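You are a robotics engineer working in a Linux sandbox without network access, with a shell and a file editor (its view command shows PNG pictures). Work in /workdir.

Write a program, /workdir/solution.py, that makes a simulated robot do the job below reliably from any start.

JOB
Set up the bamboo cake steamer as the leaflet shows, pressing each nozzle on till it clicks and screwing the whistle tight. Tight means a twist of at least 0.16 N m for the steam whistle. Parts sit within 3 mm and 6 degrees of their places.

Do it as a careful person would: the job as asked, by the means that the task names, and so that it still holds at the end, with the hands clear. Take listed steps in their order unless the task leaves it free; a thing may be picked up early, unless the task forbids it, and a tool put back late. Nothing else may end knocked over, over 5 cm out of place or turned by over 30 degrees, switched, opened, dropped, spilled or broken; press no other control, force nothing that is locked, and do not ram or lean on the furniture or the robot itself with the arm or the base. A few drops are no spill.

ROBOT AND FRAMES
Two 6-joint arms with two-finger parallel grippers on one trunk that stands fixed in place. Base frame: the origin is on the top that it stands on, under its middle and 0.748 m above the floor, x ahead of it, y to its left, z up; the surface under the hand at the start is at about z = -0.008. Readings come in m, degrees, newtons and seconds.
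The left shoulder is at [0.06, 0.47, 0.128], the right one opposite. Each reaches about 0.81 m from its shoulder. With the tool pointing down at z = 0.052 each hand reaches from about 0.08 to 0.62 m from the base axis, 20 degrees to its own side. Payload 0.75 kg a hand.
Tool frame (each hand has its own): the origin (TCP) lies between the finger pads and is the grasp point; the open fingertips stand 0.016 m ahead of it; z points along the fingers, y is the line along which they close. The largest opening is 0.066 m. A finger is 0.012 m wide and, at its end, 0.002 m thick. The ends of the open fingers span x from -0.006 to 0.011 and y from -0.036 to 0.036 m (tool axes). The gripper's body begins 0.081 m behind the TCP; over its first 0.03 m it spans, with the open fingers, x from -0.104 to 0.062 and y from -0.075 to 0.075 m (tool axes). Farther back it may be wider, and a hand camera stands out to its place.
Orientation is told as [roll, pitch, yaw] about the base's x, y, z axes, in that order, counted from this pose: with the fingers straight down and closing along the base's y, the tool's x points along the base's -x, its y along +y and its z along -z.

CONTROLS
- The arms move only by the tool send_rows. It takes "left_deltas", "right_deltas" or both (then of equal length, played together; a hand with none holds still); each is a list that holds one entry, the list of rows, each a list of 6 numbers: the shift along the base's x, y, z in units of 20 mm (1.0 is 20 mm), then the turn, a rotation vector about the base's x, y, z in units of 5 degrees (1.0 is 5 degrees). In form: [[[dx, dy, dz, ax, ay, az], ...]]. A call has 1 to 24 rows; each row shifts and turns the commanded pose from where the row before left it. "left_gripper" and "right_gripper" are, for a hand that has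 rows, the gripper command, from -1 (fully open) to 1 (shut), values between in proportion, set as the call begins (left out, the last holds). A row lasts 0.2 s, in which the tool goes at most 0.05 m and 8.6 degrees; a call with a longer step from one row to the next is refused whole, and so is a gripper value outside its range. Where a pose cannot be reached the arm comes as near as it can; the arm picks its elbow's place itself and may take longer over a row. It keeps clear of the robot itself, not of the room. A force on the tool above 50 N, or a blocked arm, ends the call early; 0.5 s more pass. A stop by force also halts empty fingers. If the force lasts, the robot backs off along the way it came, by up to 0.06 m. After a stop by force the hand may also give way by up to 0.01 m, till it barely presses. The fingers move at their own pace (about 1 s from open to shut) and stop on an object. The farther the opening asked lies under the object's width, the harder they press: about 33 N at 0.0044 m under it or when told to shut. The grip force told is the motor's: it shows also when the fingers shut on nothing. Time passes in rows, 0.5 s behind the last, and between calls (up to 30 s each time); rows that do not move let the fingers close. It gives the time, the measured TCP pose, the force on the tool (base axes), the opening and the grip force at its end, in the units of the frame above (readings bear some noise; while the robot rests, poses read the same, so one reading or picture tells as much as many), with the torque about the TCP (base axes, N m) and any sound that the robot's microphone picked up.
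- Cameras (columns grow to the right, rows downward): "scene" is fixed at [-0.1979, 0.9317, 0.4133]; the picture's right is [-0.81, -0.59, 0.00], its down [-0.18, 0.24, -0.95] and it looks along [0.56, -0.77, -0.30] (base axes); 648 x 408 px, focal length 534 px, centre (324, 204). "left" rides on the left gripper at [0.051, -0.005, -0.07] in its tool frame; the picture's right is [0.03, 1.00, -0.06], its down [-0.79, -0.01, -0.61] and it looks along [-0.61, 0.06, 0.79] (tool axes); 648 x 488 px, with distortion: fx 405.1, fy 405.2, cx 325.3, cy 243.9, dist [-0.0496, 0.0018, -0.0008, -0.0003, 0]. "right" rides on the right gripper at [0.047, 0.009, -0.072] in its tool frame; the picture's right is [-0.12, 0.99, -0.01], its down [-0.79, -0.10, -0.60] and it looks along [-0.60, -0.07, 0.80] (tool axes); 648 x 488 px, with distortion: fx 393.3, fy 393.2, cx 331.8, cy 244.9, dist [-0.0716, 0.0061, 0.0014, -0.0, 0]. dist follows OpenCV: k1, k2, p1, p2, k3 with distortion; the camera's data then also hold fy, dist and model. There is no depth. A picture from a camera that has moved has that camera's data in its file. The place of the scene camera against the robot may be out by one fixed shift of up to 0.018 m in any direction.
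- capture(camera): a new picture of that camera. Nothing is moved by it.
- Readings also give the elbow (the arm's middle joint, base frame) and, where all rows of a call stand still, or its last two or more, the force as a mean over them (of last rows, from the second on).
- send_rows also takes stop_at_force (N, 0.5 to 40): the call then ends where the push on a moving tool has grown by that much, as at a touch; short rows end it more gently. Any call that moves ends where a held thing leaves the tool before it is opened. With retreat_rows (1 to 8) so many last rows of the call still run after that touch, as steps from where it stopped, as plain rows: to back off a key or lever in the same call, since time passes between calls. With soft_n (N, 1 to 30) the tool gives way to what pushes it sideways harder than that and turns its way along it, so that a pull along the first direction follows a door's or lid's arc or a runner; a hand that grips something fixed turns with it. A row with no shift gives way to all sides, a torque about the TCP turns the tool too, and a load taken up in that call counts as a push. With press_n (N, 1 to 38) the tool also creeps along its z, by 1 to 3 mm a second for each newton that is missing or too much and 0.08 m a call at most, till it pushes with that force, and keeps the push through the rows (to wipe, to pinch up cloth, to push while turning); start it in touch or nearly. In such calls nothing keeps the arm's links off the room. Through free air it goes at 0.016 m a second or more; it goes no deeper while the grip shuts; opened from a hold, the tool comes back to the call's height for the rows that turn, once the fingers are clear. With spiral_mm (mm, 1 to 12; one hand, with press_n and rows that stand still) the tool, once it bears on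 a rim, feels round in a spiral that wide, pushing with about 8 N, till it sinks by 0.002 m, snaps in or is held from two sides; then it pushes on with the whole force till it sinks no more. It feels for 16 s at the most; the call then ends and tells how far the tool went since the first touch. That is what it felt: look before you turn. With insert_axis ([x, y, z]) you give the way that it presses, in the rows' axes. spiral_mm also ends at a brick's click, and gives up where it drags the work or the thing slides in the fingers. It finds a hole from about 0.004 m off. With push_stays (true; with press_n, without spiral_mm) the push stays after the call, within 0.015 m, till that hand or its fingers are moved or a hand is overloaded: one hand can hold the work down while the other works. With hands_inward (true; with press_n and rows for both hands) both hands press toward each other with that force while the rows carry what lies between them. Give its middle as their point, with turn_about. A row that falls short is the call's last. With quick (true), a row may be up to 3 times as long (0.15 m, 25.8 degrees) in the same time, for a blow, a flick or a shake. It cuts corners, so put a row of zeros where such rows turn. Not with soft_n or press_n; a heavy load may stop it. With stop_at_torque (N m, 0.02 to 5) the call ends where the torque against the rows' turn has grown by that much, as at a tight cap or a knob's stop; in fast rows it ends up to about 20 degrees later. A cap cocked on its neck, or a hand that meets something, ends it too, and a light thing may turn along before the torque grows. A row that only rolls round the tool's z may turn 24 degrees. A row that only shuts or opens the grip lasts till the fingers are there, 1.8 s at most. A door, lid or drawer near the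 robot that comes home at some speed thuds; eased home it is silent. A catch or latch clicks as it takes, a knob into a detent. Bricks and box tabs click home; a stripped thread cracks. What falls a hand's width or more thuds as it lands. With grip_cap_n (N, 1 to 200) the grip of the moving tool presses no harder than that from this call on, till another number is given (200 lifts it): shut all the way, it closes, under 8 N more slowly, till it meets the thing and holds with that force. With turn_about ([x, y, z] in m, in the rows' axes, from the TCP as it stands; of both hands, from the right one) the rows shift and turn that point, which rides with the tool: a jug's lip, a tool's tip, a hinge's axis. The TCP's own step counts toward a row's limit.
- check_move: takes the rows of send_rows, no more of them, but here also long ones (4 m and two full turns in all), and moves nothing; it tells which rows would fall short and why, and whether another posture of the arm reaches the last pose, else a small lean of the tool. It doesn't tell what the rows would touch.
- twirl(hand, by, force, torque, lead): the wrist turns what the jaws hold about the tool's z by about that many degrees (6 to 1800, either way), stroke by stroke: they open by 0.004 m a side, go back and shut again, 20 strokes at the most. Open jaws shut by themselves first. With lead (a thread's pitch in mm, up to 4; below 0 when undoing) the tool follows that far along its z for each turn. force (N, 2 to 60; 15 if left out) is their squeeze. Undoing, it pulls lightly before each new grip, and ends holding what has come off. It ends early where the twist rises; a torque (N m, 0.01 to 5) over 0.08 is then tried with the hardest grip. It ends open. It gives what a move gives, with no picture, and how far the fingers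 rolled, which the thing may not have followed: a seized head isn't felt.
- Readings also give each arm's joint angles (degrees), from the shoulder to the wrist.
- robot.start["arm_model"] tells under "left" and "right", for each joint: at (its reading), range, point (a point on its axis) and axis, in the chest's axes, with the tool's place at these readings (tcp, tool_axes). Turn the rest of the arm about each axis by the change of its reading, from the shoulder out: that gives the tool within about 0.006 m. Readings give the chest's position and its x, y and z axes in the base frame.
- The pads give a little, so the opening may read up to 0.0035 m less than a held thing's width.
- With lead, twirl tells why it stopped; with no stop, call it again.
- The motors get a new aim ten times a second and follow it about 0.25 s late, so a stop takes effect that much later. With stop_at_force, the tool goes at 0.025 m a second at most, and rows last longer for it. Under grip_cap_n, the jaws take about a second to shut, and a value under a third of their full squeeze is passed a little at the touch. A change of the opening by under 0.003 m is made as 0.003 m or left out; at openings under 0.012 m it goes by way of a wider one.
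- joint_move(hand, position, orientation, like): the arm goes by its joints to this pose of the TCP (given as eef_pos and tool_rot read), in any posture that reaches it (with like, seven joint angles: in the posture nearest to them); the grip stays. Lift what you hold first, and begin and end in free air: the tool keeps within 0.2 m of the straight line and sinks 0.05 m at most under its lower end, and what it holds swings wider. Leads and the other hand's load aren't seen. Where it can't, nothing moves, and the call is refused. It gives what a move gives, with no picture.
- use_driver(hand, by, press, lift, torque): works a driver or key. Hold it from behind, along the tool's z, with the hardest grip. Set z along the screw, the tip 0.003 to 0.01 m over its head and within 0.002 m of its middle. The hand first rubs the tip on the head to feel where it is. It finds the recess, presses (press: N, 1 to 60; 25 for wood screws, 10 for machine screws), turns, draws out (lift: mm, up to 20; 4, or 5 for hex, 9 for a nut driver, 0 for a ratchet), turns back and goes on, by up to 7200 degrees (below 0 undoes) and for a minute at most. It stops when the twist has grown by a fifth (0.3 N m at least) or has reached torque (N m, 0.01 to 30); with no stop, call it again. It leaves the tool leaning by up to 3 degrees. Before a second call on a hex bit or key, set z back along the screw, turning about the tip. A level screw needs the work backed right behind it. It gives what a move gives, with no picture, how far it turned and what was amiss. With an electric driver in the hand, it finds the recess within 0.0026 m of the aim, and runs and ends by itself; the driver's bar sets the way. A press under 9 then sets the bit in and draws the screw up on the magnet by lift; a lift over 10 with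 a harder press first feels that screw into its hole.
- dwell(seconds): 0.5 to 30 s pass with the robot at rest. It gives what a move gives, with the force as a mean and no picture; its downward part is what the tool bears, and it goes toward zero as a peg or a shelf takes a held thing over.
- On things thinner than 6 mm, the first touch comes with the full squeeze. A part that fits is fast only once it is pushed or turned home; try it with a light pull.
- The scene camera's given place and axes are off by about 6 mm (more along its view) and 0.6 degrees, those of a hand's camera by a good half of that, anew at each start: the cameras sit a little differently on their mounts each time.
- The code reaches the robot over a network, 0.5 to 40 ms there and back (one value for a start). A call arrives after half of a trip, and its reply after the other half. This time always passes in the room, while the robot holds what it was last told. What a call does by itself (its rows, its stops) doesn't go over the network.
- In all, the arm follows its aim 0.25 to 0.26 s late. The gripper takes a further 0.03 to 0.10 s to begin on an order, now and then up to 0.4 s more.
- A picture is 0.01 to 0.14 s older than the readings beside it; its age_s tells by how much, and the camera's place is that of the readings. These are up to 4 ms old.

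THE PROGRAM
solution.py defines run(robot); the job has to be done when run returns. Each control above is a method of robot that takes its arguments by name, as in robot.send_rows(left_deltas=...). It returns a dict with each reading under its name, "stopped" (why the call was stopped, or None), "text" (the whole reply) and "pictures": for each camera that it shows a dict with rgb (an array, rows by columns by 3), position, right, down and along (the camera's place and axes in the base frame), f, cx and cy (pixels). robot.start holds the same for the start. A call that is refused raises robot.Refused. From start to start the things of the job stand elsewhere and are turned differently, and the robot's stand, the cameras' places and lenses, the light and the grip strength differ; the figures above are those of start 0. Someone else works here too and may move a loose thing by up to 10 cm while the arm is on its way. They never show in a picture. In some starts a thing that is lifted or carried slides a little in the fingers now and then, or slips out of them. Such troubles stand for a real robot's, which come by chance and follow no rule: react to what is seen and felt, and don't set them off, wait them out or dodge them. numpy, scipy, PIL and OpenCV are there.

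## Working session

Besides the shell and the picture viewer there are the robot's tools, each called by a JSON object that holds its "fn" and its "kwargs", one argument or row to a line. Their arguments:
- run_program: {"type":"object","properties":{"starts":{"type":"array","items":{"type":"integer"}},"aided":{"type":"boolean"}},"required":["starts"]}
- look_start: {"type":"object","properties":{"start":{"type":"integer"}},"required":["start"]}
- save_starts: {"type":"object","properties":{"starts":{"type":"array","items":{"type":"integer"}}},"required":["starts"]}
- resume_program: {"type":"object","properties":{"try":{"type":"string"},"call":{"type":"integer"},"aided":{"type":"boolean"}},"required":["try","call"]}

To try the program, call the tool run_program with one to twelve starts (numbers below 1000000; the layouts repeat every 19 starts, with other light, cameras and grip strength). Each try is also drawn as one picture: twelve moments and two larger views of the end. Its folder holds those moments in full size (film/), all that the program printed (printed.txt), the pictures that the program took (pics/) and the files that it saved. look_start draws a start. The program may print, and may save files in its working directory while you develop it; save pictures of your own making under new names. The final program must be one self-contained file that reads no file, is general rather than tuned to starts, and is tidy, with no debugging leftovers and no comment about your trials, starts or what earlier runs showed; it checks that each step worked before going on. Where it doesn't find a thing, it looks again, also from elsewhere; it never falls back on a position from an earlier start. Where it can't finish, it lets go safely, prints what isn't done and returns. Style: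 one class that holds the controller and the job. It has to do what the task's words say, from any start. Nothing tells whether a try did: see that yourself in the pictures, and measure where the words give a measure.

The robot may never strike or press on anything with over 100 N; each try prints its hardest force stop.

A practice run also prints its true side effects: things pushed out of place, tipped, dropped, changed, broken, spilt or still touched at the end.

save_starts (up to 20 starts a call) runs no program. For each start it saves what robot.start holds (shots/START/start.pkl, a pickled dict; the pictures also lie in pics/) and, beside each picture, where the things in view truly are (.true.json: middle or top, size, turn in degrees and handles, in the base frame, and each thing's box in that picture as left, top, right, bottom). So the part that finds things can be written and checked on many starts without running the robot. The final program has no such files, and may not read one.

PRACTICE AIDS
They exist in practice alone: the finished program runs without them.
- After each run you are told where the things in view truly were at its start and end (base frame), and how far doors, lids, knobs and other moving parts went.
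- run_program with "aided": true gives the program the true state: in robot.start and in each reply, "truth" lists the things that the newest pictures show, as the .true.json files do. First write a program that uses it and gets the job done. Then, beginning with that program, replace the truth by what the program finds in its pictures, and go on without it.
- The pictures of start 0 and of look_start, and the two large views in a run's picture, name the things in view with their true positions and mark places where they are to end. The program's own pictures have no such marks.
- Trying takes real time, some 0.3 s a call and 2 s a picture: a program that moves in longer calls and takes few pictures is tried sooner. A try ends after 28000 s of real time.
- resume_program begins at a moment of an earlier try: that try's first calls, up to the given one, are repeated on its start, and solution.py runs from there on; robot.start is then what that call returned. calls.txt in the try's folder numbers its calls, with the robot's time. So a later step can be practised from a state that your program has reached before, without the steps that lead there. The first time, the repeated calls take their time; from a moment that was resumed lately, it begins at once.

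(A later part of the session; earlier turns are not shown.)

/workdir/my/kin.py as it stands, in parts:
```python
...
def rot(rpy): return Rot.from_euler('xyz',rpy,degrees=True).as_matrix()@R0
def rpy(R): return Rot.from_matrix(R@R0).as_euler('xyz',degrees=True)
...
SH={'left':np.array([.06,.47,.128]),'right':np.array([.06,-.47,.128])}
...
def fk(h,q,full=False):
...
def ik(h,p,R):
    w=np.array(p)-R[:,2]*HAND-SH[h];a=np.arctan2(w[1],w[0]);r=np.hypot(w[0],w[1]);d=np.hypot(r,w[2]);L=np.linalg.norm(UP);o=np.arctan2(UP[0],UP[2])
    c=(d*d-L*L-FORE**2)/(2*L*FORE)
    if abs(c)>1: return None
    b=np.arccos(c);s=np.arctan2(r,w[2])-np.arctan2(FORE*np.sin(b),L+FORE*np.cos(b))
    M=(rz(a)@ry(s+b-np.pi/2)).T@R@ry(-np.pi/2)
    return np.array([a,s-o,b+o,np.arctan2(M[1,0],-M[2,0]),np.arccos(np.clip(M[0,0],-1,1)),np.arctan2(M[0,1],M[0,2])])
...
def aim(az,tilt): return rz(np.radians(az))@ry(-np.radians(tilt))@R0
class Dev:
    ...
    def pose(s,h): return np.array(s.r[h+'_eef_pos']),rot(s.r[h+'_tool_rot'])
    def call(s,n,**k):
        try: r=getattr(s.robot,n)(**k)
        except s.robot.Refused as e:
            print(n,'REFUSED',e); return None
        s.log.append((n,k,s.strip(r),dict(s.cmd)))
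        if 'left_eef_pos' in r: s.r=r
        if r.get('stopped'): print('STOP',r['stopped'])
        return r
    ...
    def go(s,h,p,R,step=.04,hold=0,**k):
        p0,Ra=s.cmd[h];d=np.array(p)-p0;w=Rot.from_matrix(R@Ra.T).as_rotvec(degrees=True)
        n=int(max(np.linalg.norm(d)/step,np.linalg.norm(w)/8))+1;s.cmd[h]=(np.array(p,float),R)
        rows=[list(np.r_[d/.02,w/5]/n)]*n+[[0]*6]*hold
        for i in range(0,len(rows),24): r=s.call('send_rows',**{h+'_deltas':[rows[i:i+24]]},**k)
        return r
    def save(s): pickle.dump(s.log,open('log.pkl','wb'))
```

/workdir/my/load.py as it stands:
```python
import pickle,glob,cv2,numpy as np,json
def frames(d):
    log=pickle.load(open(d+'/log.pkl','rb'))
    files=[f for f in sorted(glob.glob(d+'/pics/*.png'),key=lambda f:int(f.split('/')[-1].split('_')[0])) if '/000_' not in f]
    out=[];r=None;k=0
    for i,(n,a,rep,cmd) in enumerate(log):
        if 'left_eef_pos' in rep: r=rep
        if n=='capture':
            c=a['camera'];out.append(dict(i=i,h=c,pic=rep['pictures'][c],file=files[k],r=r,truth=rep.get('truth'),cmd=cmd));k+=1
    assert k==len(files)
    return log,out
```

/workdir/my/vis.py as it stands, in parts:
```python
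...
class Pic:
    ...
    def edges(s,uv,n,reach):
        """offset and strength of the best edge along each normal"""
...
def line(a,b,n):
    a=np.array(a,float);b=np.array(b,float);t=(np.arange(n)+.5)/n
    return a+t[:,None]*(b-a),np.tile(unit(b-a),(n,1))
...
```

View /workdir/my/z.png

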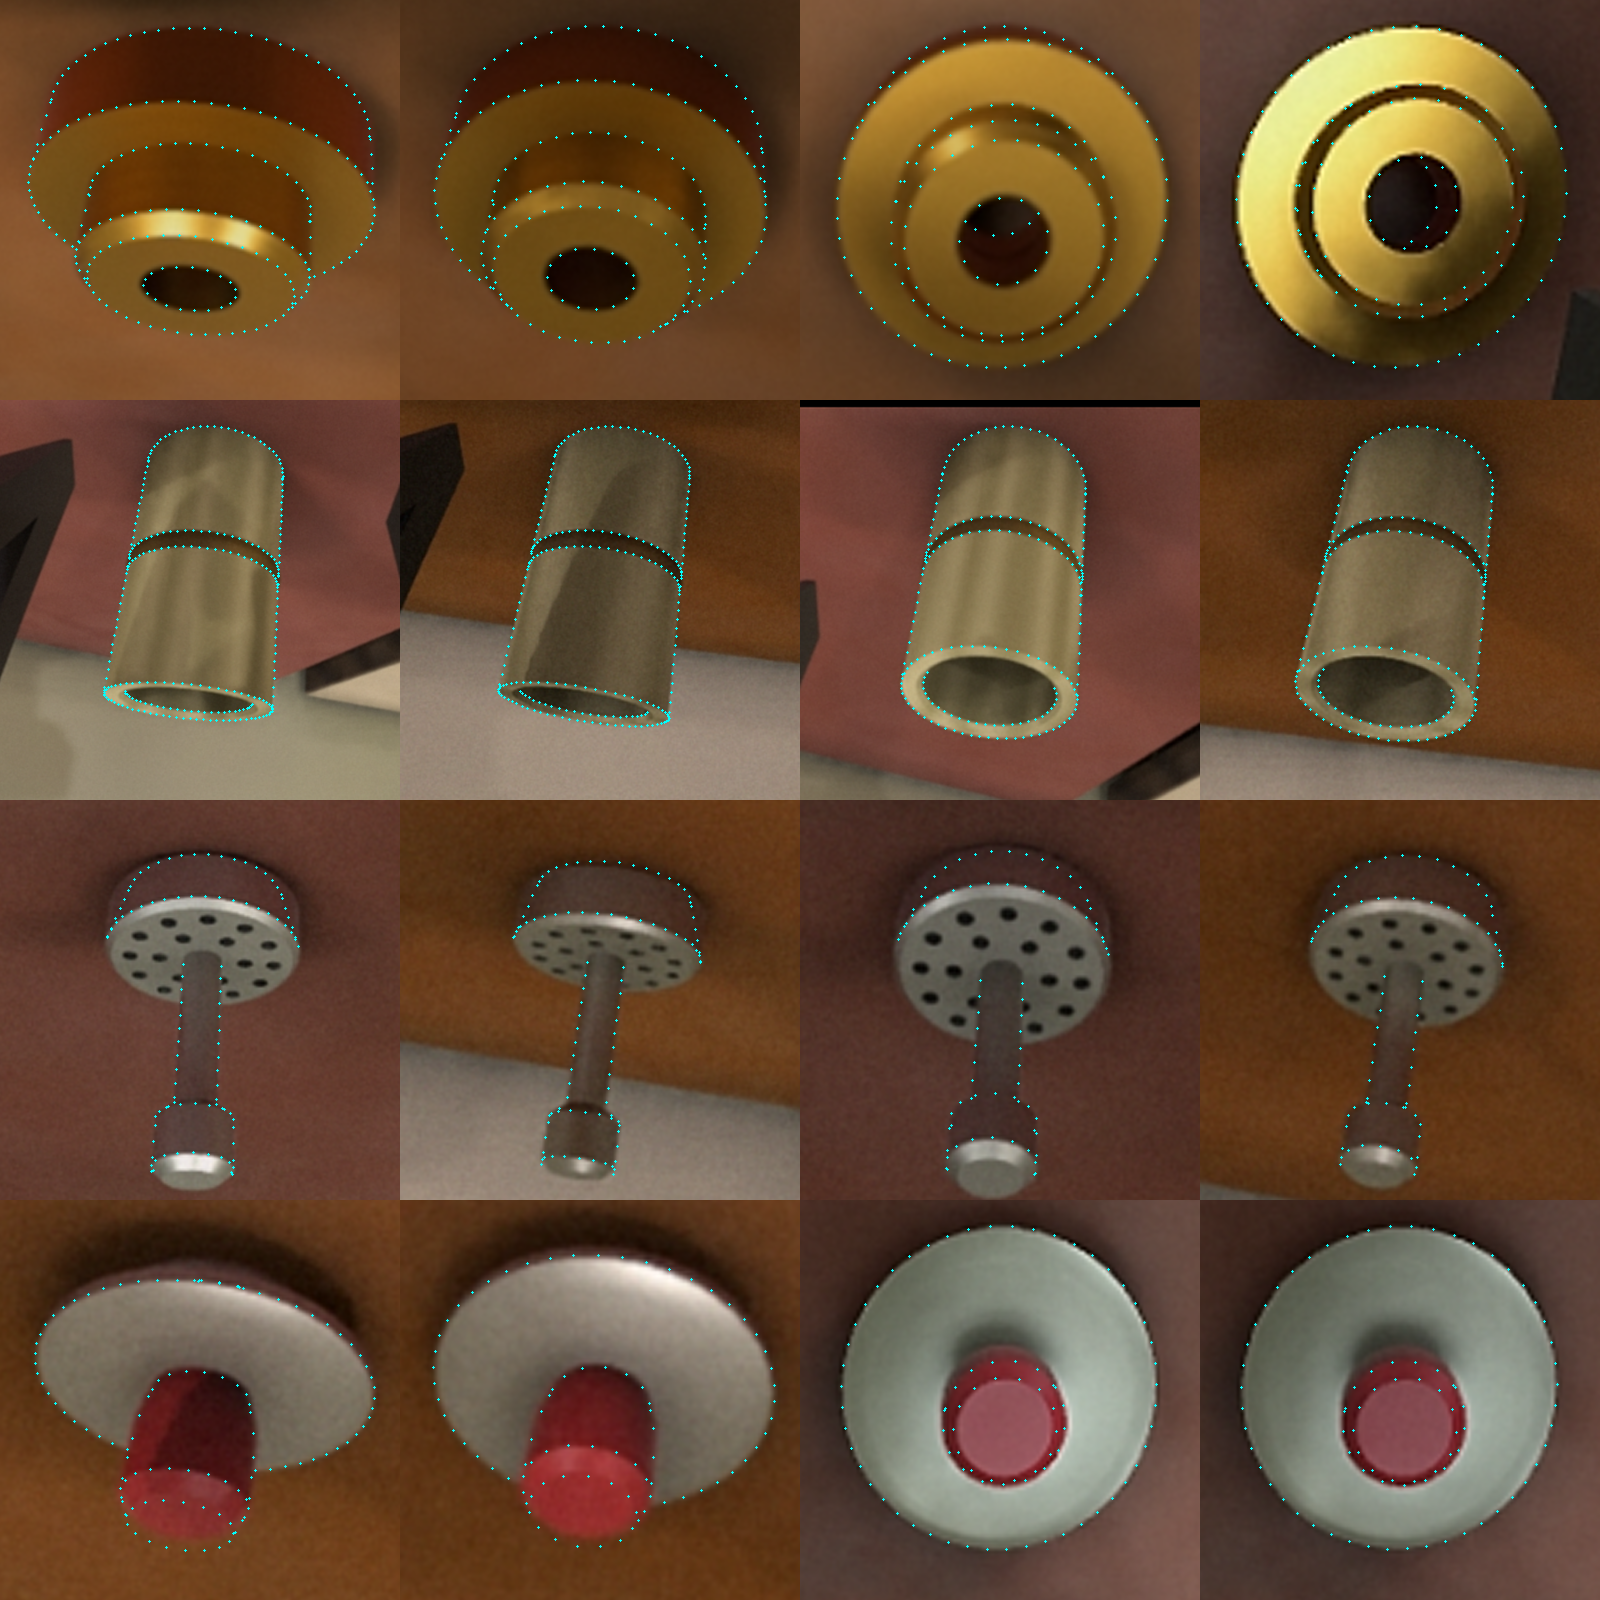

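```bash
cd /workdir
cat > my/fr.py <<'E'
import sys;sys.path.insert(0,'my')
from kin import *
np.set_printoptions(precision=2,suppress=True,linewidth=200)
for st in(1,4,8,12):
  log=pickle.load(open(f'runs/004_start{st}/log.pkl','rb'))
  for h in SH:
    E=[];S=[];T=[];HH=[];prev=None
    for n,k,r,cmd in log:
        if n=='send_rows' and h+'_deltas' in k:
            qc=ik(h,*cmd[h]);q=ik(h,r[h+'_eef_pos'],rot(r[h+'_tool_rot']))
            if qc is None or q is None: break
            J=fk(h,q,True)[2];tau=J.T@np.r_[r[h+'_contact_force'],r[h+'_torque']]
            if prev is not None and np.abs(qc-q).max()<.1:
                d=qc-prev
                if np.abs(d).max()>.01: last=np.where(abs(d)>.03,np.sign(d),np.nan);E.append(np.degrees(qc-q));S.append(last);T.append(tau)
                elif len(k[h+'_deltas'][0])==3: HH.append((np.degrees(qc-q),last,tau))
            prev=qc
    E,S,T=map(np.array,(E,S,T));HH=np.array(HH)
    print(st,h,'lag',np.nanmedian(E*S,0),'sd',np.nanstd(E*S,0),'bias',np.nanmean(E-S*np.nanmedian(E*S,0),0),'held',np.nanmedian(HH[:,0]*HH[:,1],0))
    k=-(E*T).sum(0)/(E*E).sum(0);print('      kp Nm/deg',k,'res',(T+k*E).std(0))
E
python3 my/fr.py; python3 - <<'E'
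import cv2,numpy as np
t=[]
for f,x,y,w in(('shots/7/pics/000_scene.png',150,0,170),('shots/7/pics/000_scene.png',300,0,160),('shots/4/pics/000_scene.png',170,0,170),('shots/0/pics/000_scene.png',0,10,240),('shots/3/pics/000_scene.png',510,20,130),('shots/17/pics/000_scene.png',230,0,150)):
    t.append(cv2.resize((np.sqrt(cv2.imread(f)[y:y+w,x:x+w]/255.)*255).astype(np.uint8),(450,450),interpolation=cv2.INTER_CUBIC))
cv2.imwrite('my/z.png',np.vstack([np.hstack(t[:3]),np.hstack(t[3:])]))
E
```

```text
1 left lag [0.22 0.25 0.11 0.33 0.28 0.4 ] sd [0.17 0.78 0.69 0.2  0.39 0.78] bias [ 0.   -0.65 -0.5   0.02  0.25  0.13] held [0.08 0.03 0.11 0.16 0.1  0.04]
      kp Nm/deg [ 0.26  0.06  0.75  0.13 -0.24  0.01] res [0.22 0.35 0.66 0.12 0.51 0.02]
1 right lag [0.14 1.04 0.54 0.25 0.32 0.37] sd [0.47 0.93 0.74 0.16 0.38 0.83] bias [ 0.07 -0.72 -0.6  -0.1   0.11  0.15] held [0.16 0.08 0.58 0.05 0.16 0.09]
      kp Nm/deg [-0.08  0.04  0.77  0.02 -0.3   0.  ] res [0.15 0.42 0.97 0.12 0.86 0.02]
4 left lag [0.22 0.12 0.67 0.15 0.21 0.31] sd [0.15 0.74 0.56 0.17 0.22 0.23] bias [-0.   -0.54 -0.5   0.02  0.17 -0.14] held [ 0.09  0.08 -0.15  0.17  0.03  0.25]
      kp Nm/deg [-0.    0.11  1.01  0.12 -0.8   0.  ] res [0.19 0.28 0.61 0.12 0.43 0.02]
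4 right lag [0.22 0.42 0.35 0.29 0.34 0.33] sd [0.15 0.91 0.77 0.15 0.32 0.22] bias [-0.04 -0.81 -0.68 -0.02  0.2  -0.12] held [0.15 0.88 0.41 0.18 0.29 0.05]
      kp Nm/deg [ 0.1   0.12  0.69  0.02 -0.08 -0.  ] res [0.23 0.53 0.81 0.12 0.63 0.03]
8 left lag [0.21 0.8  0.27 0.27 0.37 0.29] sd [0.28 0.85 0.74 0.27 0.35 1.06] bias [-0.1  -0.72 -0.59 -0.15  0.14  0.09] held [ 0.06 -0.04 -0.14  0.1   0.03 -0.02]
      kp Nm/deg [ 0.15  0.16  0.87  0.21 -0.24  0.  ] res [0.17 0.49 0.76 0.12 0.56 0.02]
8 right lag [0.2  0.45 0.28 0.25 0.26 0.22] sd [0.6  0.95 0.65 0.21 0.4  1.05] bias [-0.05 -0.76 -0.19 -0.03 -0.26  0.16] held [ 0.05 -0.09  0.07  0.18  0.04  0.32]
      kp Nm/deg [ 0.06  0.1   0.94 -0.06  0.21  0.  ] res [0.25 0.47 0.88 0.13 0.79 0.02]
12 left lag [0.2  0.05 0.6  0.24 0.37 0.21] sd [0.12 1.08 0.46 0.24 0.22 0.83] bias [ 0.03 -0.97 -0.33  0.03  0.13 -0.24] held [-0.01  0.04  0.1   0.17  0.07  0.12]
      kp Nm/deg [ 0.28  0.06  1.13 -0.05 -0.47  0.  ] res [0.18 0.42 0.61 0.12 0.54 0.02]
12 right lag [0.18 0.26 0.55 0.25 0.26 0.3 ] sd [0.44 0.84 0.72 0.28 0.16 0.79] bias [ 0.05 -0.56 -0.47 -0.13 -0.02  0.18] held [0.01 0.18 0.03 0.12 0.17 0.11]
      kp Nm/deg [ 0.06 -0.02  0.86 -0.02 -0.12  0.01] res [0.2  0.42 0.78 0.11 0.75 0.03]
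```

View /workdir/my/z.png

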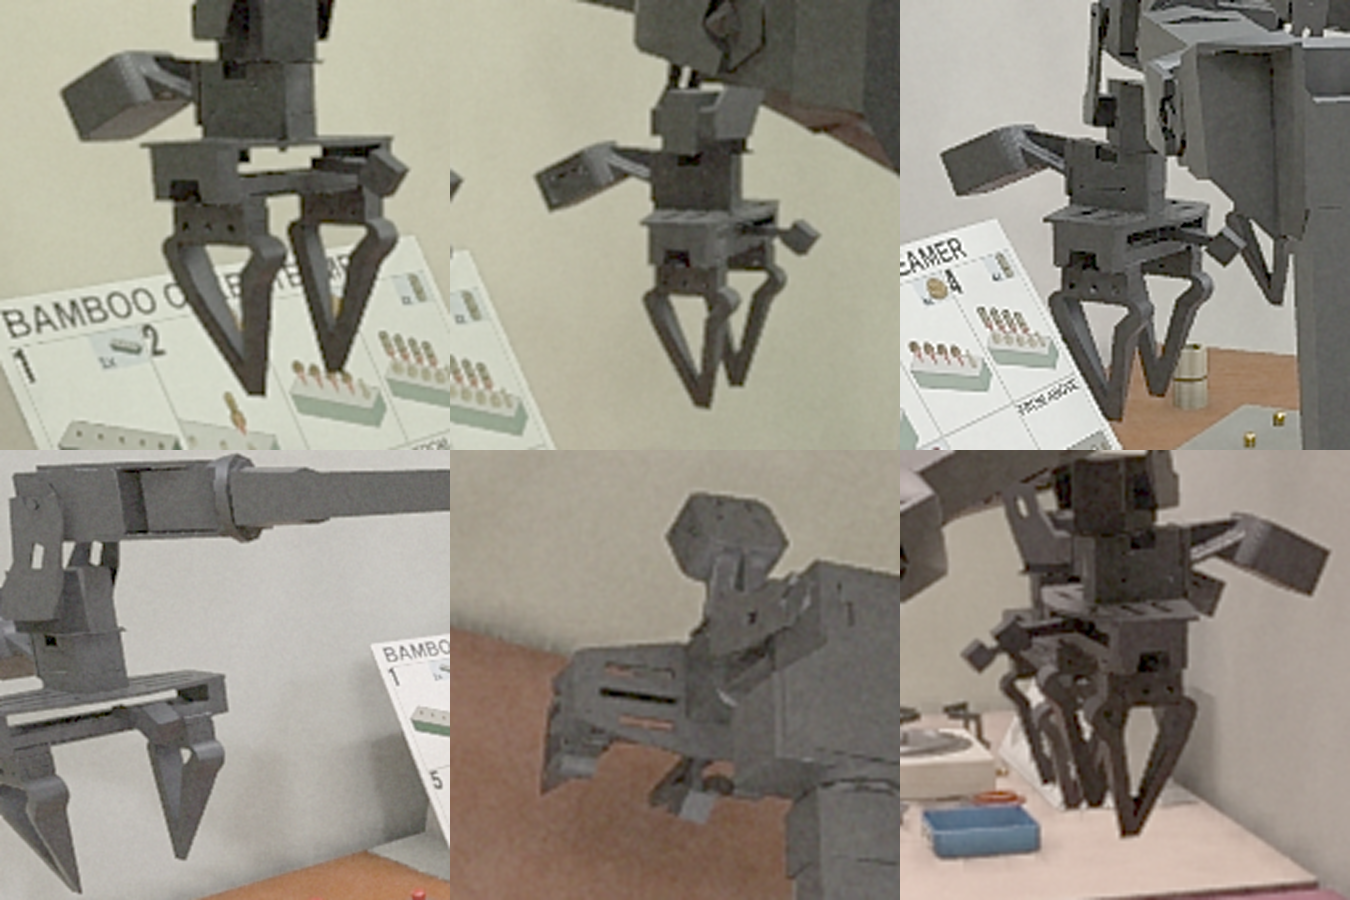

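```bash
cd /workdir; cat > my/e3.py <<'E'
def run(robot):
    D=Dev(robot);h='left'
    def jm(p,R):
        D.cmd[h]=(np.array(p),R);D.call('joint_move',hand=h,position=list(p),orientation=list(rpy(R)),like=D.r[h+'_joint angles'])
    for p,R in(([.33,.05,.17],aim(-55,10)),([.3,.35,.12],aim(0,0))):
        jm(p,R)
        for i in range(3): D.go(h,p,R)
        q0=ik(h,p,R)
        for k in list(range(1,9))+list(range(7,-9,-1))+list(range(-7,1)): D.go(h,*fk(h,q0+np.radians(.2*k)))
        for i in range(3): D.go(h,p,R,hold=10)
        D.call('dwell',seconds=10)
        for step in(.04,.01,.003):
            for dz in(.06,0,.06,0): D.go(h,np.array(p)+[0,0,dz],R,step=step)
            D.go(h,p,R)
        jm(np.array(p)+[0,0,.06],R);jm(p,R);jm(np.array(p)+[0,0,.002],R);jm(np.array(p)+[0.002,0,.002],R);jm(p,R);D.go(h,p,R)
    D.save()
E
cat my/kin.py my/e3.py > solution.py
cat > my/plot.py <<'E'
import numpy as np,cv2
def plot(panels,file='my/z.png',W=1500,H=170):
    ims=[]
    for name,series in panels:
        im=np.full((H,W,3),255,np.uint8);a=np.concatenate([np.ravel(s) for s in series]);lo,hi=np.nanmin(a),np.nanmax(a)+1e-9
        Y=lambda v:int(H-6-(v-lo)/(hi-lo)*(H-12));n=len(series[0])
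        for i in range(0,n,10): cv2.line(im,(int(60+i*(W-70)/n),0),(int(60+i*(W-70)/n),H),(230,230,230))
        if lo<0<hi: cv2.line(im,(0,Y(0)),(W,Y(0)),(180,180,180))
        for s,c in zip(series,[(255,0,0),(0,0,255),(0,150,0),(0,0,0)]):
            P=[(int(60+i*(W-70)/n),Y(v)) for i,v in enumerate(s) if np.isfinite(v)];cv2.polylines(im,[np.array(P)],False,c,1,cv2.LINE_AA)
            for u in P: cv2.circle(im,u,2,c,-1)
        for t,y in(('%.2f'%hi,12),('%.2f'%lo,H-4),(name,H//2)): cv2.putText(im,t,(2,y),0,.45,(0,0,0))
        im[-1]=0;ims.append(im)
    cv2.imwrite(file,np.vstack(ims))
E
```

```text
(no output)
```

{"fn": "run_program", "kwargs": {
  "starts": [1],
  "aided": true
}}

```text
start 1: the program ran to its end; ended at 169 s after 122 calls; force stops 0; side effects: none; picture: runs/005_start1/film.png
truly, at the start (base frame, m): cake boiler middle [0.395, -0.026, 0.044], turned -93.0 degrees; bamboo tube middle [0.638, 0.284, 0.033], turned 55.0 degrees; tube strainer middle [0.283, -0.217, 0.019], turned 63.0 degrees; tube lid middle [0.325, 0.225, 0.011], turned 46.0 degrees; bamboo tube middle [0.264, 0.309, 0.033], turned 157.0 degrees; tube strainer middle [0.151, 0.072, 0.019], turned -143.0 degrees; tube lid middle [0.286, -0.427, 0.011], turned -109.0 degrees; bamboo tube middle [0.339, -0.353, 0.033], turned -107.0 degrees; tube strainer middle [0.454, 0.457, 0.019], turned -155.0 degrees; tube lid middle [0.284, 0.043, 0.011], turned 28.0 degrees; bamboo tube middle [0.268, -0.343, 0.033], turned 106.0 degrees; tube strainer middle [0.55, -0.338, 0.019], turned -65.0 degrees; tube lid middle [0.196, 0.004, 0.011], turned -125.0 degrees; steam nozzle middle [0.23, -0.094, 0.008], turned -73.0 degrees; steam nozzle middle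 [0.162, -0.218, 0.008], turned -57.0 degrees; steam nozzle middle [0.438, -0.353, 0.008], turned -43.0 degrees
truly, at the end (base frame, m): cake boiler middle [0.395, -0.026, 0.044], turned -93.0 degrees; bamboo tube middle [0.638, 0.284, 0.033], turned 55.0 degrees; tube strainer middle [0.283, -0.217, 0.019], turned 63.0 degrees; tube lid middle [0.325, 0.225, 0.011], turned 46.0 degrees; bamboo tube middle [0.264, 0.309, 0.033], turned 157.0 degrees; tube strainer middle [0.151, 0.072, 0.019], turned -143.0 degrees; tube lid middle [0.286, -0.427, 0.011], turned -109.0 degrees; bamboo tube middle [0.339, -0.353, 0.033], turned -107.0 degrees; tube strainer middle [0.454, 0.457, 0.019], turned -155.0 degrees; tube lid middle [0.284, 0.043, 0.011], turned 28.0 degrees; bamboo tube middle [0.268, -0.343, 0.033], turned 106.0 degrees; tube strainer middle [0.55, -0.338, 0.019], turned -65.0 degrees; tube lid middle [0.196, 0.004, 0.011], turned -125.0 degrees; steam nozzle middle [0.23, -0.094, 0.008], turned -73.0 degrees; steam nozzle middle [0.162, -0.218, 0.008], turned -57.0 degrees; steam nozzle middle [0.438, -0.353, 0.008], turned -43.0 degrees
```

```bash
cd /workdir; cat > my/fr2.py <<'E'
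import sys;sys.path.insert(0,'my')
from kin import *;from plot import *
log=pickle.load(open('runs/005_start1/log.pkl','rb'));h='left';C=[];Q=[];T=[]
for i,(n,k,r,cmd) in enumerate(log[1:]):
    qc=ik(h,*cmd[h]);q=ik(h,r[h+'_eef_pos'],rot(r[h+'_tool_rot']));J=fk(h,q,True)[2]
    if i in(0,61): q0=qc
    C.append(np.degrees(qc-q0));Q.append(np.degrees(q-q0));T.append(J.T@np.r_[r[h+'_contact_force'],r[h+'_torque']])
C,Q,T=map(np.array,(C,Q,T));print(len(C))
P=[]
for j in range(6):
    k=np.abs(C-Q)[:,j].max()/np.abs(T[:,j]).max();P.append((f'j{j} {1/k:.2f}',[np.clip(C[:,j],-1.7,1.7)/3,(C-Q)[:,j],-T[:,j]*k]))
plot(P)
E
python3 my/fr2.py
```

```text
122
```

View /workdir/my/z.png

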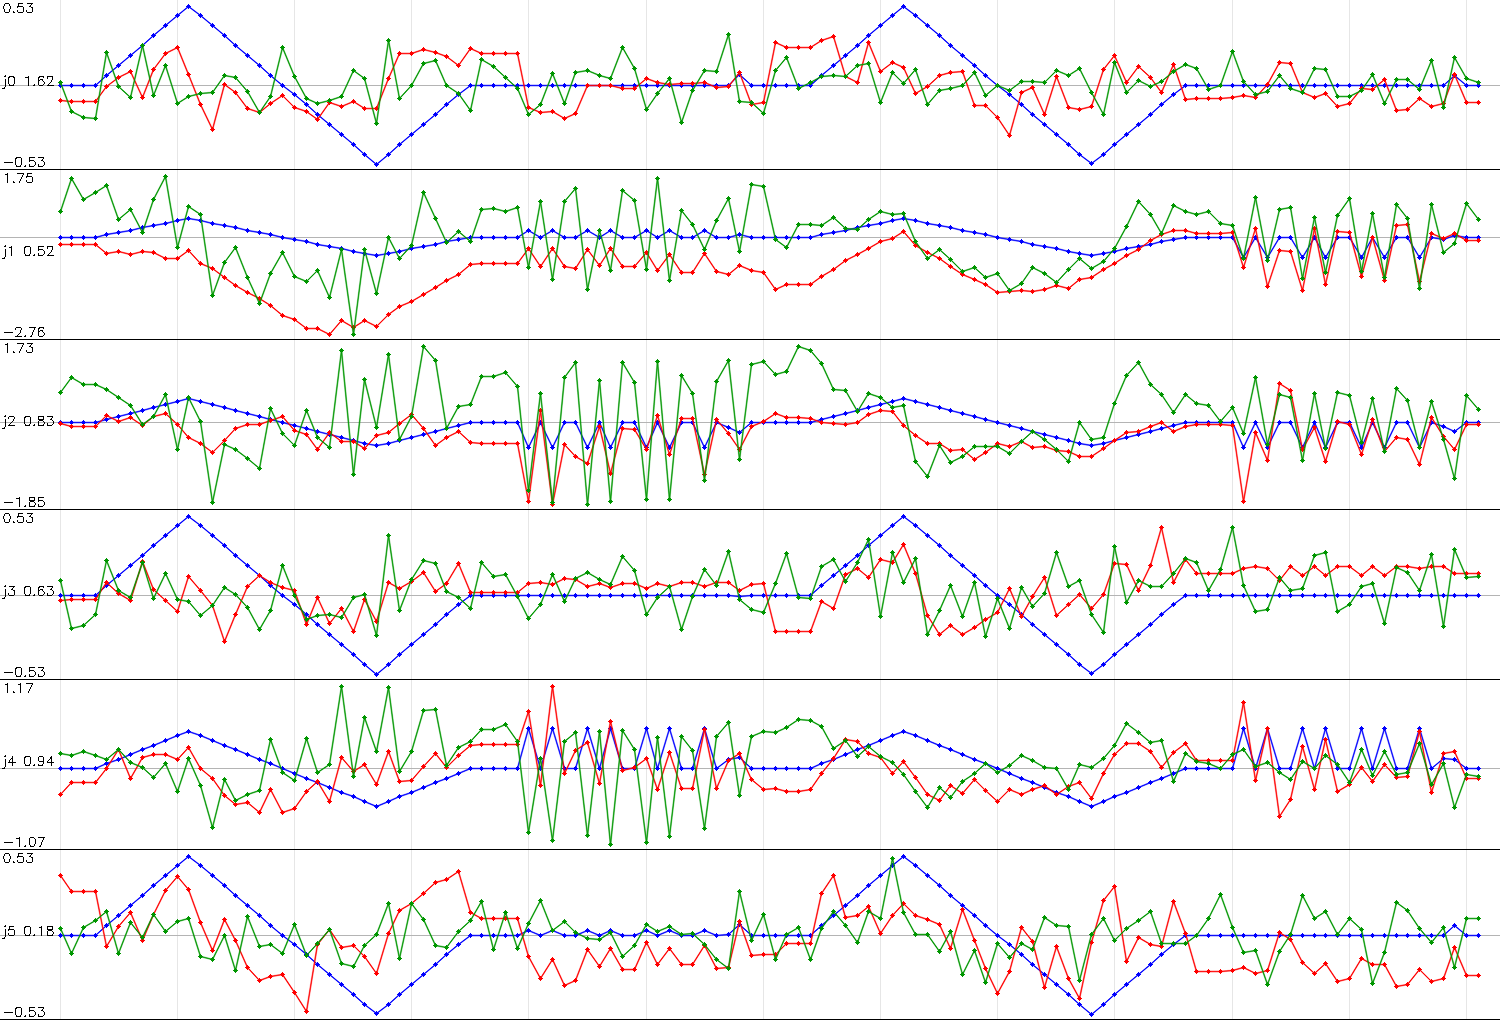

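```bash
cd /workdir; cat >> my/kin.py <<'E'
    def path(s,h,P,**k):
        rows=[]
        for p,R in P:
            p0,Ra=s.cmd[h];rows.append(list(np.r_[(p-p0)/.02,Rot.from_matrix(R@Ra.T).as_rotvec(degrees=True)/5]));s.cmd[h]=(p,R)
        for i in range(0,len(rows),24): r=s.call('send_rows',**{h+'_deltas':[rows[i:i+24]]},**k)
        return r
E
cat > my/e3.py <<'E'
def run(robot):
    D=Dev(robot);h='left';rng=np.random.default_rng(0);np.set_printoptions(precision=2,suppress=True,linewidth=200)
    def jm(p,R):
        D.cmd[h]=(np.array(p),R);D.call('joint_move',hand=h,position=list(p),orientation=list(rpy(R)),like=D.r[h+'_joint angles'])
    out=[]
    for p,R in(([.33,.05,.17],aim(-55,10)),([.3,.35,.12],aim(0,0))):
        jm(p,R);bias=np.zeros(6)
        for amp,N,rep in((0,1,1),(1,8,1),(2,8,1),(1,20,1),(2,20,1),(1,10,2)):
            E=[]
            for t in range(4):
                pt=p+rng.uniform(-.01,.01,3);qt=ik(h,pt,R);e=[]
                for it in range(3):
                    A=amp*np.radians([.5,1.5,1.1,.5,.6,.5])
                    D.path(h,[fk(h,qt+bias+A*(1-k/N)*(-1)**k) for k in range(N+1) for _ in range(rep)])
                    q=ik(h,*D.pose(h));e.append(np.r_[(D.pose(h)[0]-pt)*1000,np.degrees(q-qt-bias)]);bias-=(q-qt)*.8
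                E.append(e)
            E=np.array(E);out.append(E);print(amp,N,rep,'rms xyz per it',np.sqrt((E[:,:,:3]**2).mean(0)).ravel(),'\n    mean',E[:,:,3:].mean((0,1)),'sd',E[:,:,3:].std((0,1)))
    pickle.dump(out,open('out.pkl','wb'))
    D.save()
E
cat my/kin.py my/e3.py > solution.py
```

```text
(no output)
```

{"fn": "run_program", "kwargs": {
  "starts": [1],
  "aided": true
}}

```text
start 1: the program ran to its end; ended at 317 s after 146 calls; force stops 0; side effects: none; picture: runs/006_start1/film.png
truly, at the start (base frame, m): cake boiler middle [0.395, -0.026, 0.044], turned -93.0 degrees; bamboo tube middle [0.638, 0.284, 0.033], turned 55.0 degrees; tube strainer middle [0.283, -0.217, 0.019], turned 63.0 degrees; tube lid middle [0.325, 0.225, 0.011], turned 46.0 degrees; bamboo tube middle [0.264, 0.309, 0.033], turned 157.0 degrees; tube strainer middle [0.151, 0.072, 0.019], turned -143.0 degrees; tube lid middle [0.286, -0.427, 0.011], turned -109.0 degrees; bamboo tube middle [0.339, -0.353, 0.033], turned -107.0 degrees; tube strainer middle [0.454, 0.457, 0.019], turned -155.0 degrees; tube lid middle [0.284, 0.043, 0.011], turned 28.0 degrees; bamboo tube middle [0.268, -0.343, 0.033], turned 106.0 degrees; tube strainer middle [0.55, -0.338, 0.019], turned -65.0 degrees; tube lid middle [0.196, 0.004, 0.011], turned -125.0 degrees; steam nozzle middle [0.23, -0.094, 0.008], turned -73.0 degrees; steam nozzle middle [0.162, -0.218, 0.008], turned -57.0 degrees; steam nozzle middle [0.438, -0.353, 0.008], turned -43.0 degrees
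truly, at the end (base frame, m): cake boiler middle [0.395, -0.026, 0.044], turned -93.0 degrees; bamboo tube middle [0.638, 0.284, 0.033], turned 55.0 degrees; tube strainer middle [0.283, -0.217, 0.019], turned 63.0 degrees; tube lid middle [0.325, 0.225, 0.011], turned 46.0 degrees; bamboo tube middle [0.264, 0.309, 0.033], turned 157.0 degrees; tube strainer middle [0.151, 0.072, 0.019], turned -143.0 degrees; tube lid middle [0.286, -0.427, 0.011], turned -109.0 degrees; bamboo tube middle [0.339, -0.353, 0.033], turned -107.0 degrees; tube strainer middle [0.454, 0.457, 0.019], turned -155.0 degrees; tube lid middle [0.284, 0.043, 0.011], turned 28.0 degrees; bamboo tube middle [0.268, -0.343, 0.033], turned 106.0 degrees; tube strainer middle [0.55, -0.338, 0.019], turned -65.0 degrees; tube lid middle [0.196, 0.004, 0.011], turned -125.0 degrees; steam nozzle middle [0.23, -0.094, 0.008], turned -73.0 degrees; steam nozzle middle [0.162, -0.218, 0.008], turned -57.0 degrees; steam nozzle middle [0.438, -0.353, 0.008], turned -43.0 degrees

    mean [ 0.12  0.79  0.5   0.03 -0.04  0.11] sd [0.24 0.57 0.45 0.07 0.3  0.31]
1 8 1 rms xyz per it [2.65 0.57 0.59 0.55 0.47 0.95 0.49 1.28 0.89] 
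    mean [-0.13  0.71  0.51  0.09 -0.07 -0.1 ] sd [0.19 0.2  0.15 0.08 0.14 0.25]
send_rows REFUSED row 2 steps farther than a row can; nothing moved
send_rows REFUSED row 2 steps farther than a row can; nothing moved
send_rows REFUSED row 2 steps farther than a row can; nothing moved
send_rows REFUSED row 2 steps farther than a row can; nothing moved
send_rows REFUSED row 2 steps farther than a row can; nothing moved
send_rows REFUSED row 2 steps farther than a row can; nothing moved
send_rows REFUSED row 2 steps farther than a row can; nothing moved
send_rows REFUSED row 2 steps farther than a row can; nothing moved
send_rows REFUSED row 2 steps farther than a row can; nothing moved
send_rows REFUSED row 2 steps farther than a row can; nothing moved
send_rows REFUSED row 2 steps farther than a row can; nothing moved
send_rows REFUSED row 2 steps farther than a row can; nothing moved
2 8 1 rms xyz per it [7.55 7.98 9.78 7.55 7.98 9.78 7.55 7.98 9.78] 
    mean [ 7.96  1.05 -7.79  0.37  7.29  9.08] sd [4.37 2.62 3.3  0.12 5.48 4.87]
1 20 1 rms xyz per it [1.65 6.04 2.82 1.96 2.46 0.51 0.66 0.4  1.31] 
    mean [ 16.87  -2.87 -10.61   0.56  13.44  18.64] sd [0.62 0.62 0.3  0.1  0.27 0.57]
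send_rows REFUSED row 2 steps farther than a row can; nothing moved
send_rows REFUSED row 2 steps farther than a row can; nothing moved
send_rows REFUSED row 2 steps farther than a row can; nothing moved
send_rows REFUSED row 2 steps farther than a row can; nothing moved
send_rows REFUSED row 2 steps farther than a row can; nothing moved
send_rows REFUSED row 2 steps farther than a row can; nothing moved
send_rows REFUSED row 2 steps farther than a row can; nothing moved
send_rows REFUSED row 2 steps farther than a row can; nothing moved
send_rows REFUSED row 2 steps farther than a row can; nothing moved
send_rows REFUSED row 2 steps farther than a row can; nothing moved
send_rows REFUSED row 2 steps farther than a row can; nothing moved
send_rows REFUSED row 2 steps farther than a row can; nothing moved
2 20 1 rms xyz per it [10.08 10.21  8.95 10.08 10.21  8.95 10.08 10.21  8.95] 
    mean [ 23.83 -13.48   7.74  -0.26   4.59  26.04] sd [3.18 7.18 8.71 0.41 2.45 3.34]
1 10 2 rms xyz per it [6.72 3.13 7.31 0.59 2.97 1.87 2.31 1.76 1.58] 
    mean [ 27.43 -21.7   20.74  -1.08  -0.67  29.65] sd [0.74 0.51 0.83 0.2  0.6  0.82]
```

```bash
cd /workdir; cat runs/006_start1/printed.txt | head -8
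```

```text
0 1 1 rms xyz per it [2.87 3.12 7.58 0.28 0.43 4.4  0.3  0.74 2.6 ] 
    mean [ 0.03  1.21  0.19  0.01  0.03 -0.  ] sd [0.14 0.98 0.48 0.16 0.34 0.2 ]
1 8 1 rms xyz per it [0.49 1.53 5.25 0.72 1.38 2.9  1.05 1.65 2.54] 
    mean [-0.05  1.46  0.46 -0.   -0.07 -0.09] sd [0.1  0.48 0.37 0.05 0.24 0.13]
send_rows REFUSED row 2 steps farther than a row can; nothing moved
send_rows REFUSED row 2 steps farther than a row can; nothing moved
send_rows REFUSED row 2 steps farther than a row can; nothing moved
send_rows REFUSED row 2 steps farther than a row can; nothing moved
```

```bash
cd /workdir
cat > my/e4.py <<'E'
SURVEY=[(0,.30,.30,0,-15),(22,.33,.30,10,-15),(5,.40,.22,65,-5),(-12,.38,.30,-15,0),(-27,.30,.32,0,-20),(-38,.45,.27,-50,5),(-50,.36,.32,0,-10),(-58,.45,.22,55,0),(-72,.32,.31,0,-20),(-93,.33,.28,0,-10),(-80,.33,.17,45,5),(-52,.34,.19,-55,-15),(-25,.27,.18,50,-10)]
def jgo(D,h,p,R,**k):
    q=ik(h,p,R);q0=ik(h,*D.pose(h));D.cmd[h]=D.pose(h);m=int(np.abs(q-q0).max()/.12)+1
    while True:
        P=[fk(h,q0+(q-q0)*i/m) for i in range(m+1)]
        rows=[np.r_[(b[0]-a[0])/.02,Rot.from_matrix(b[1]@a[1].T).as_rotvec(degrees=True)/5] for a,b in zip(P,P[1:])]
        if max(np.linalg.norm(r[:3]) for r in rows)<2 and max(np.linalg.norm(r[3:]) for r in rows)<1.6: break
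        m+=1
    D.path(h,P[1:]+P[-1:],**k)
def spose(h,az,rad,z,yaw,tilt):
    sg=1 if h=='left' else -1
    return np.r_[SH[h][:2]+rad*np.array([np.cos(np.radians(az)),sg*np.sin(np.radians(az))]),z],aim(sg*(az+yaw),tilt)
def run(robot):
    D=Dev(robot)
    for h in SH: jgo(D,h,*spose(h,*SURVEY[0]),**{h+'_gripper':0})
    for h in SH:
        D.call('capture',camera=h)
        for v in SURVEY:
            jgo(D,h,*spose(h,*v),**{h+'_gripper':-1})
            if v==SURVEY[0]: D.go(h,*D.cmd[h],hold=2)
            D.call('capture',camera=h)
        jgo(D,h,*spose(h,*SURVEY[0]))
    D.save()
E
cat my/kin.py my/e4.py > solution.py; python3 -c "
from solution import *
for v in SURVEY:
    p,R=spose('left',*v);print(p.round(2),np.degrees(ik('left',p,R)).round())"
```

```text
[0.36 0.47 0.3 ] [  0.  -0.  78.   0. 117.   0.]
[0.37 0.59 0.3 ] [ 23.   6.  70.  -3. 119. -10.]
[0.46 0.5  0.22] [  7.   9.  80.  -4.  93. -63.]
[0.43 0.39 0.3 ] [-12.   6.  69.   0. 105.  15.]
[0.33 0.33 0.32] [-27.   4.  70.  -0. 126.   0.]
[0.41 0.19 0.27] [-36.  18.  58.  -4. 101.  51.]
[0.29 0.19 0.32] [-50.  11.  59.   0. 120.  -0.]
[0.3  0.09 0.22] [-58.  18.  67.  -0.  95. -55.]
[0.16 0.17 0.31] [-72.   8.  67.  -0. 126.   0.]
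[0.04 0.14 0.28] [-93.   2.  78.   0. 110.  -0.]
[0.12 0.15 0.17] [-82.  -7. 109.   4.  74. -48.]
[0.27 0.2  0.19] [-59.   3.  95.  11.  92.  48.]
[0.3  0.36 0.18] [-20. -11. 112.  -7.  86. -44.]
```

```bash
cd /workdir; sed -i 's/^SURVEY=.*/SURVEY=[(0,.30,.30,0,-15),(22,.33,.30,10,-15),(5,.38,.24,70,-18),(-12,.38,.30,-15,0),(-27,.30,.31,0,-15),(-38,.45,.27,-50,10),(-50,.36,.32,0,-10),(-58,.45,.22,60,12),(-72,.32,.30,0,-15),(-93,.33,.28,0,-10),(-80,.33,.17,45,5),(-52,.34,.19,-60,-20),(-25,.27,.18,50,-10)]/' my/e4.py; cat my/kin.py my/e4.py > solution.py
```

```text
(no output)
```

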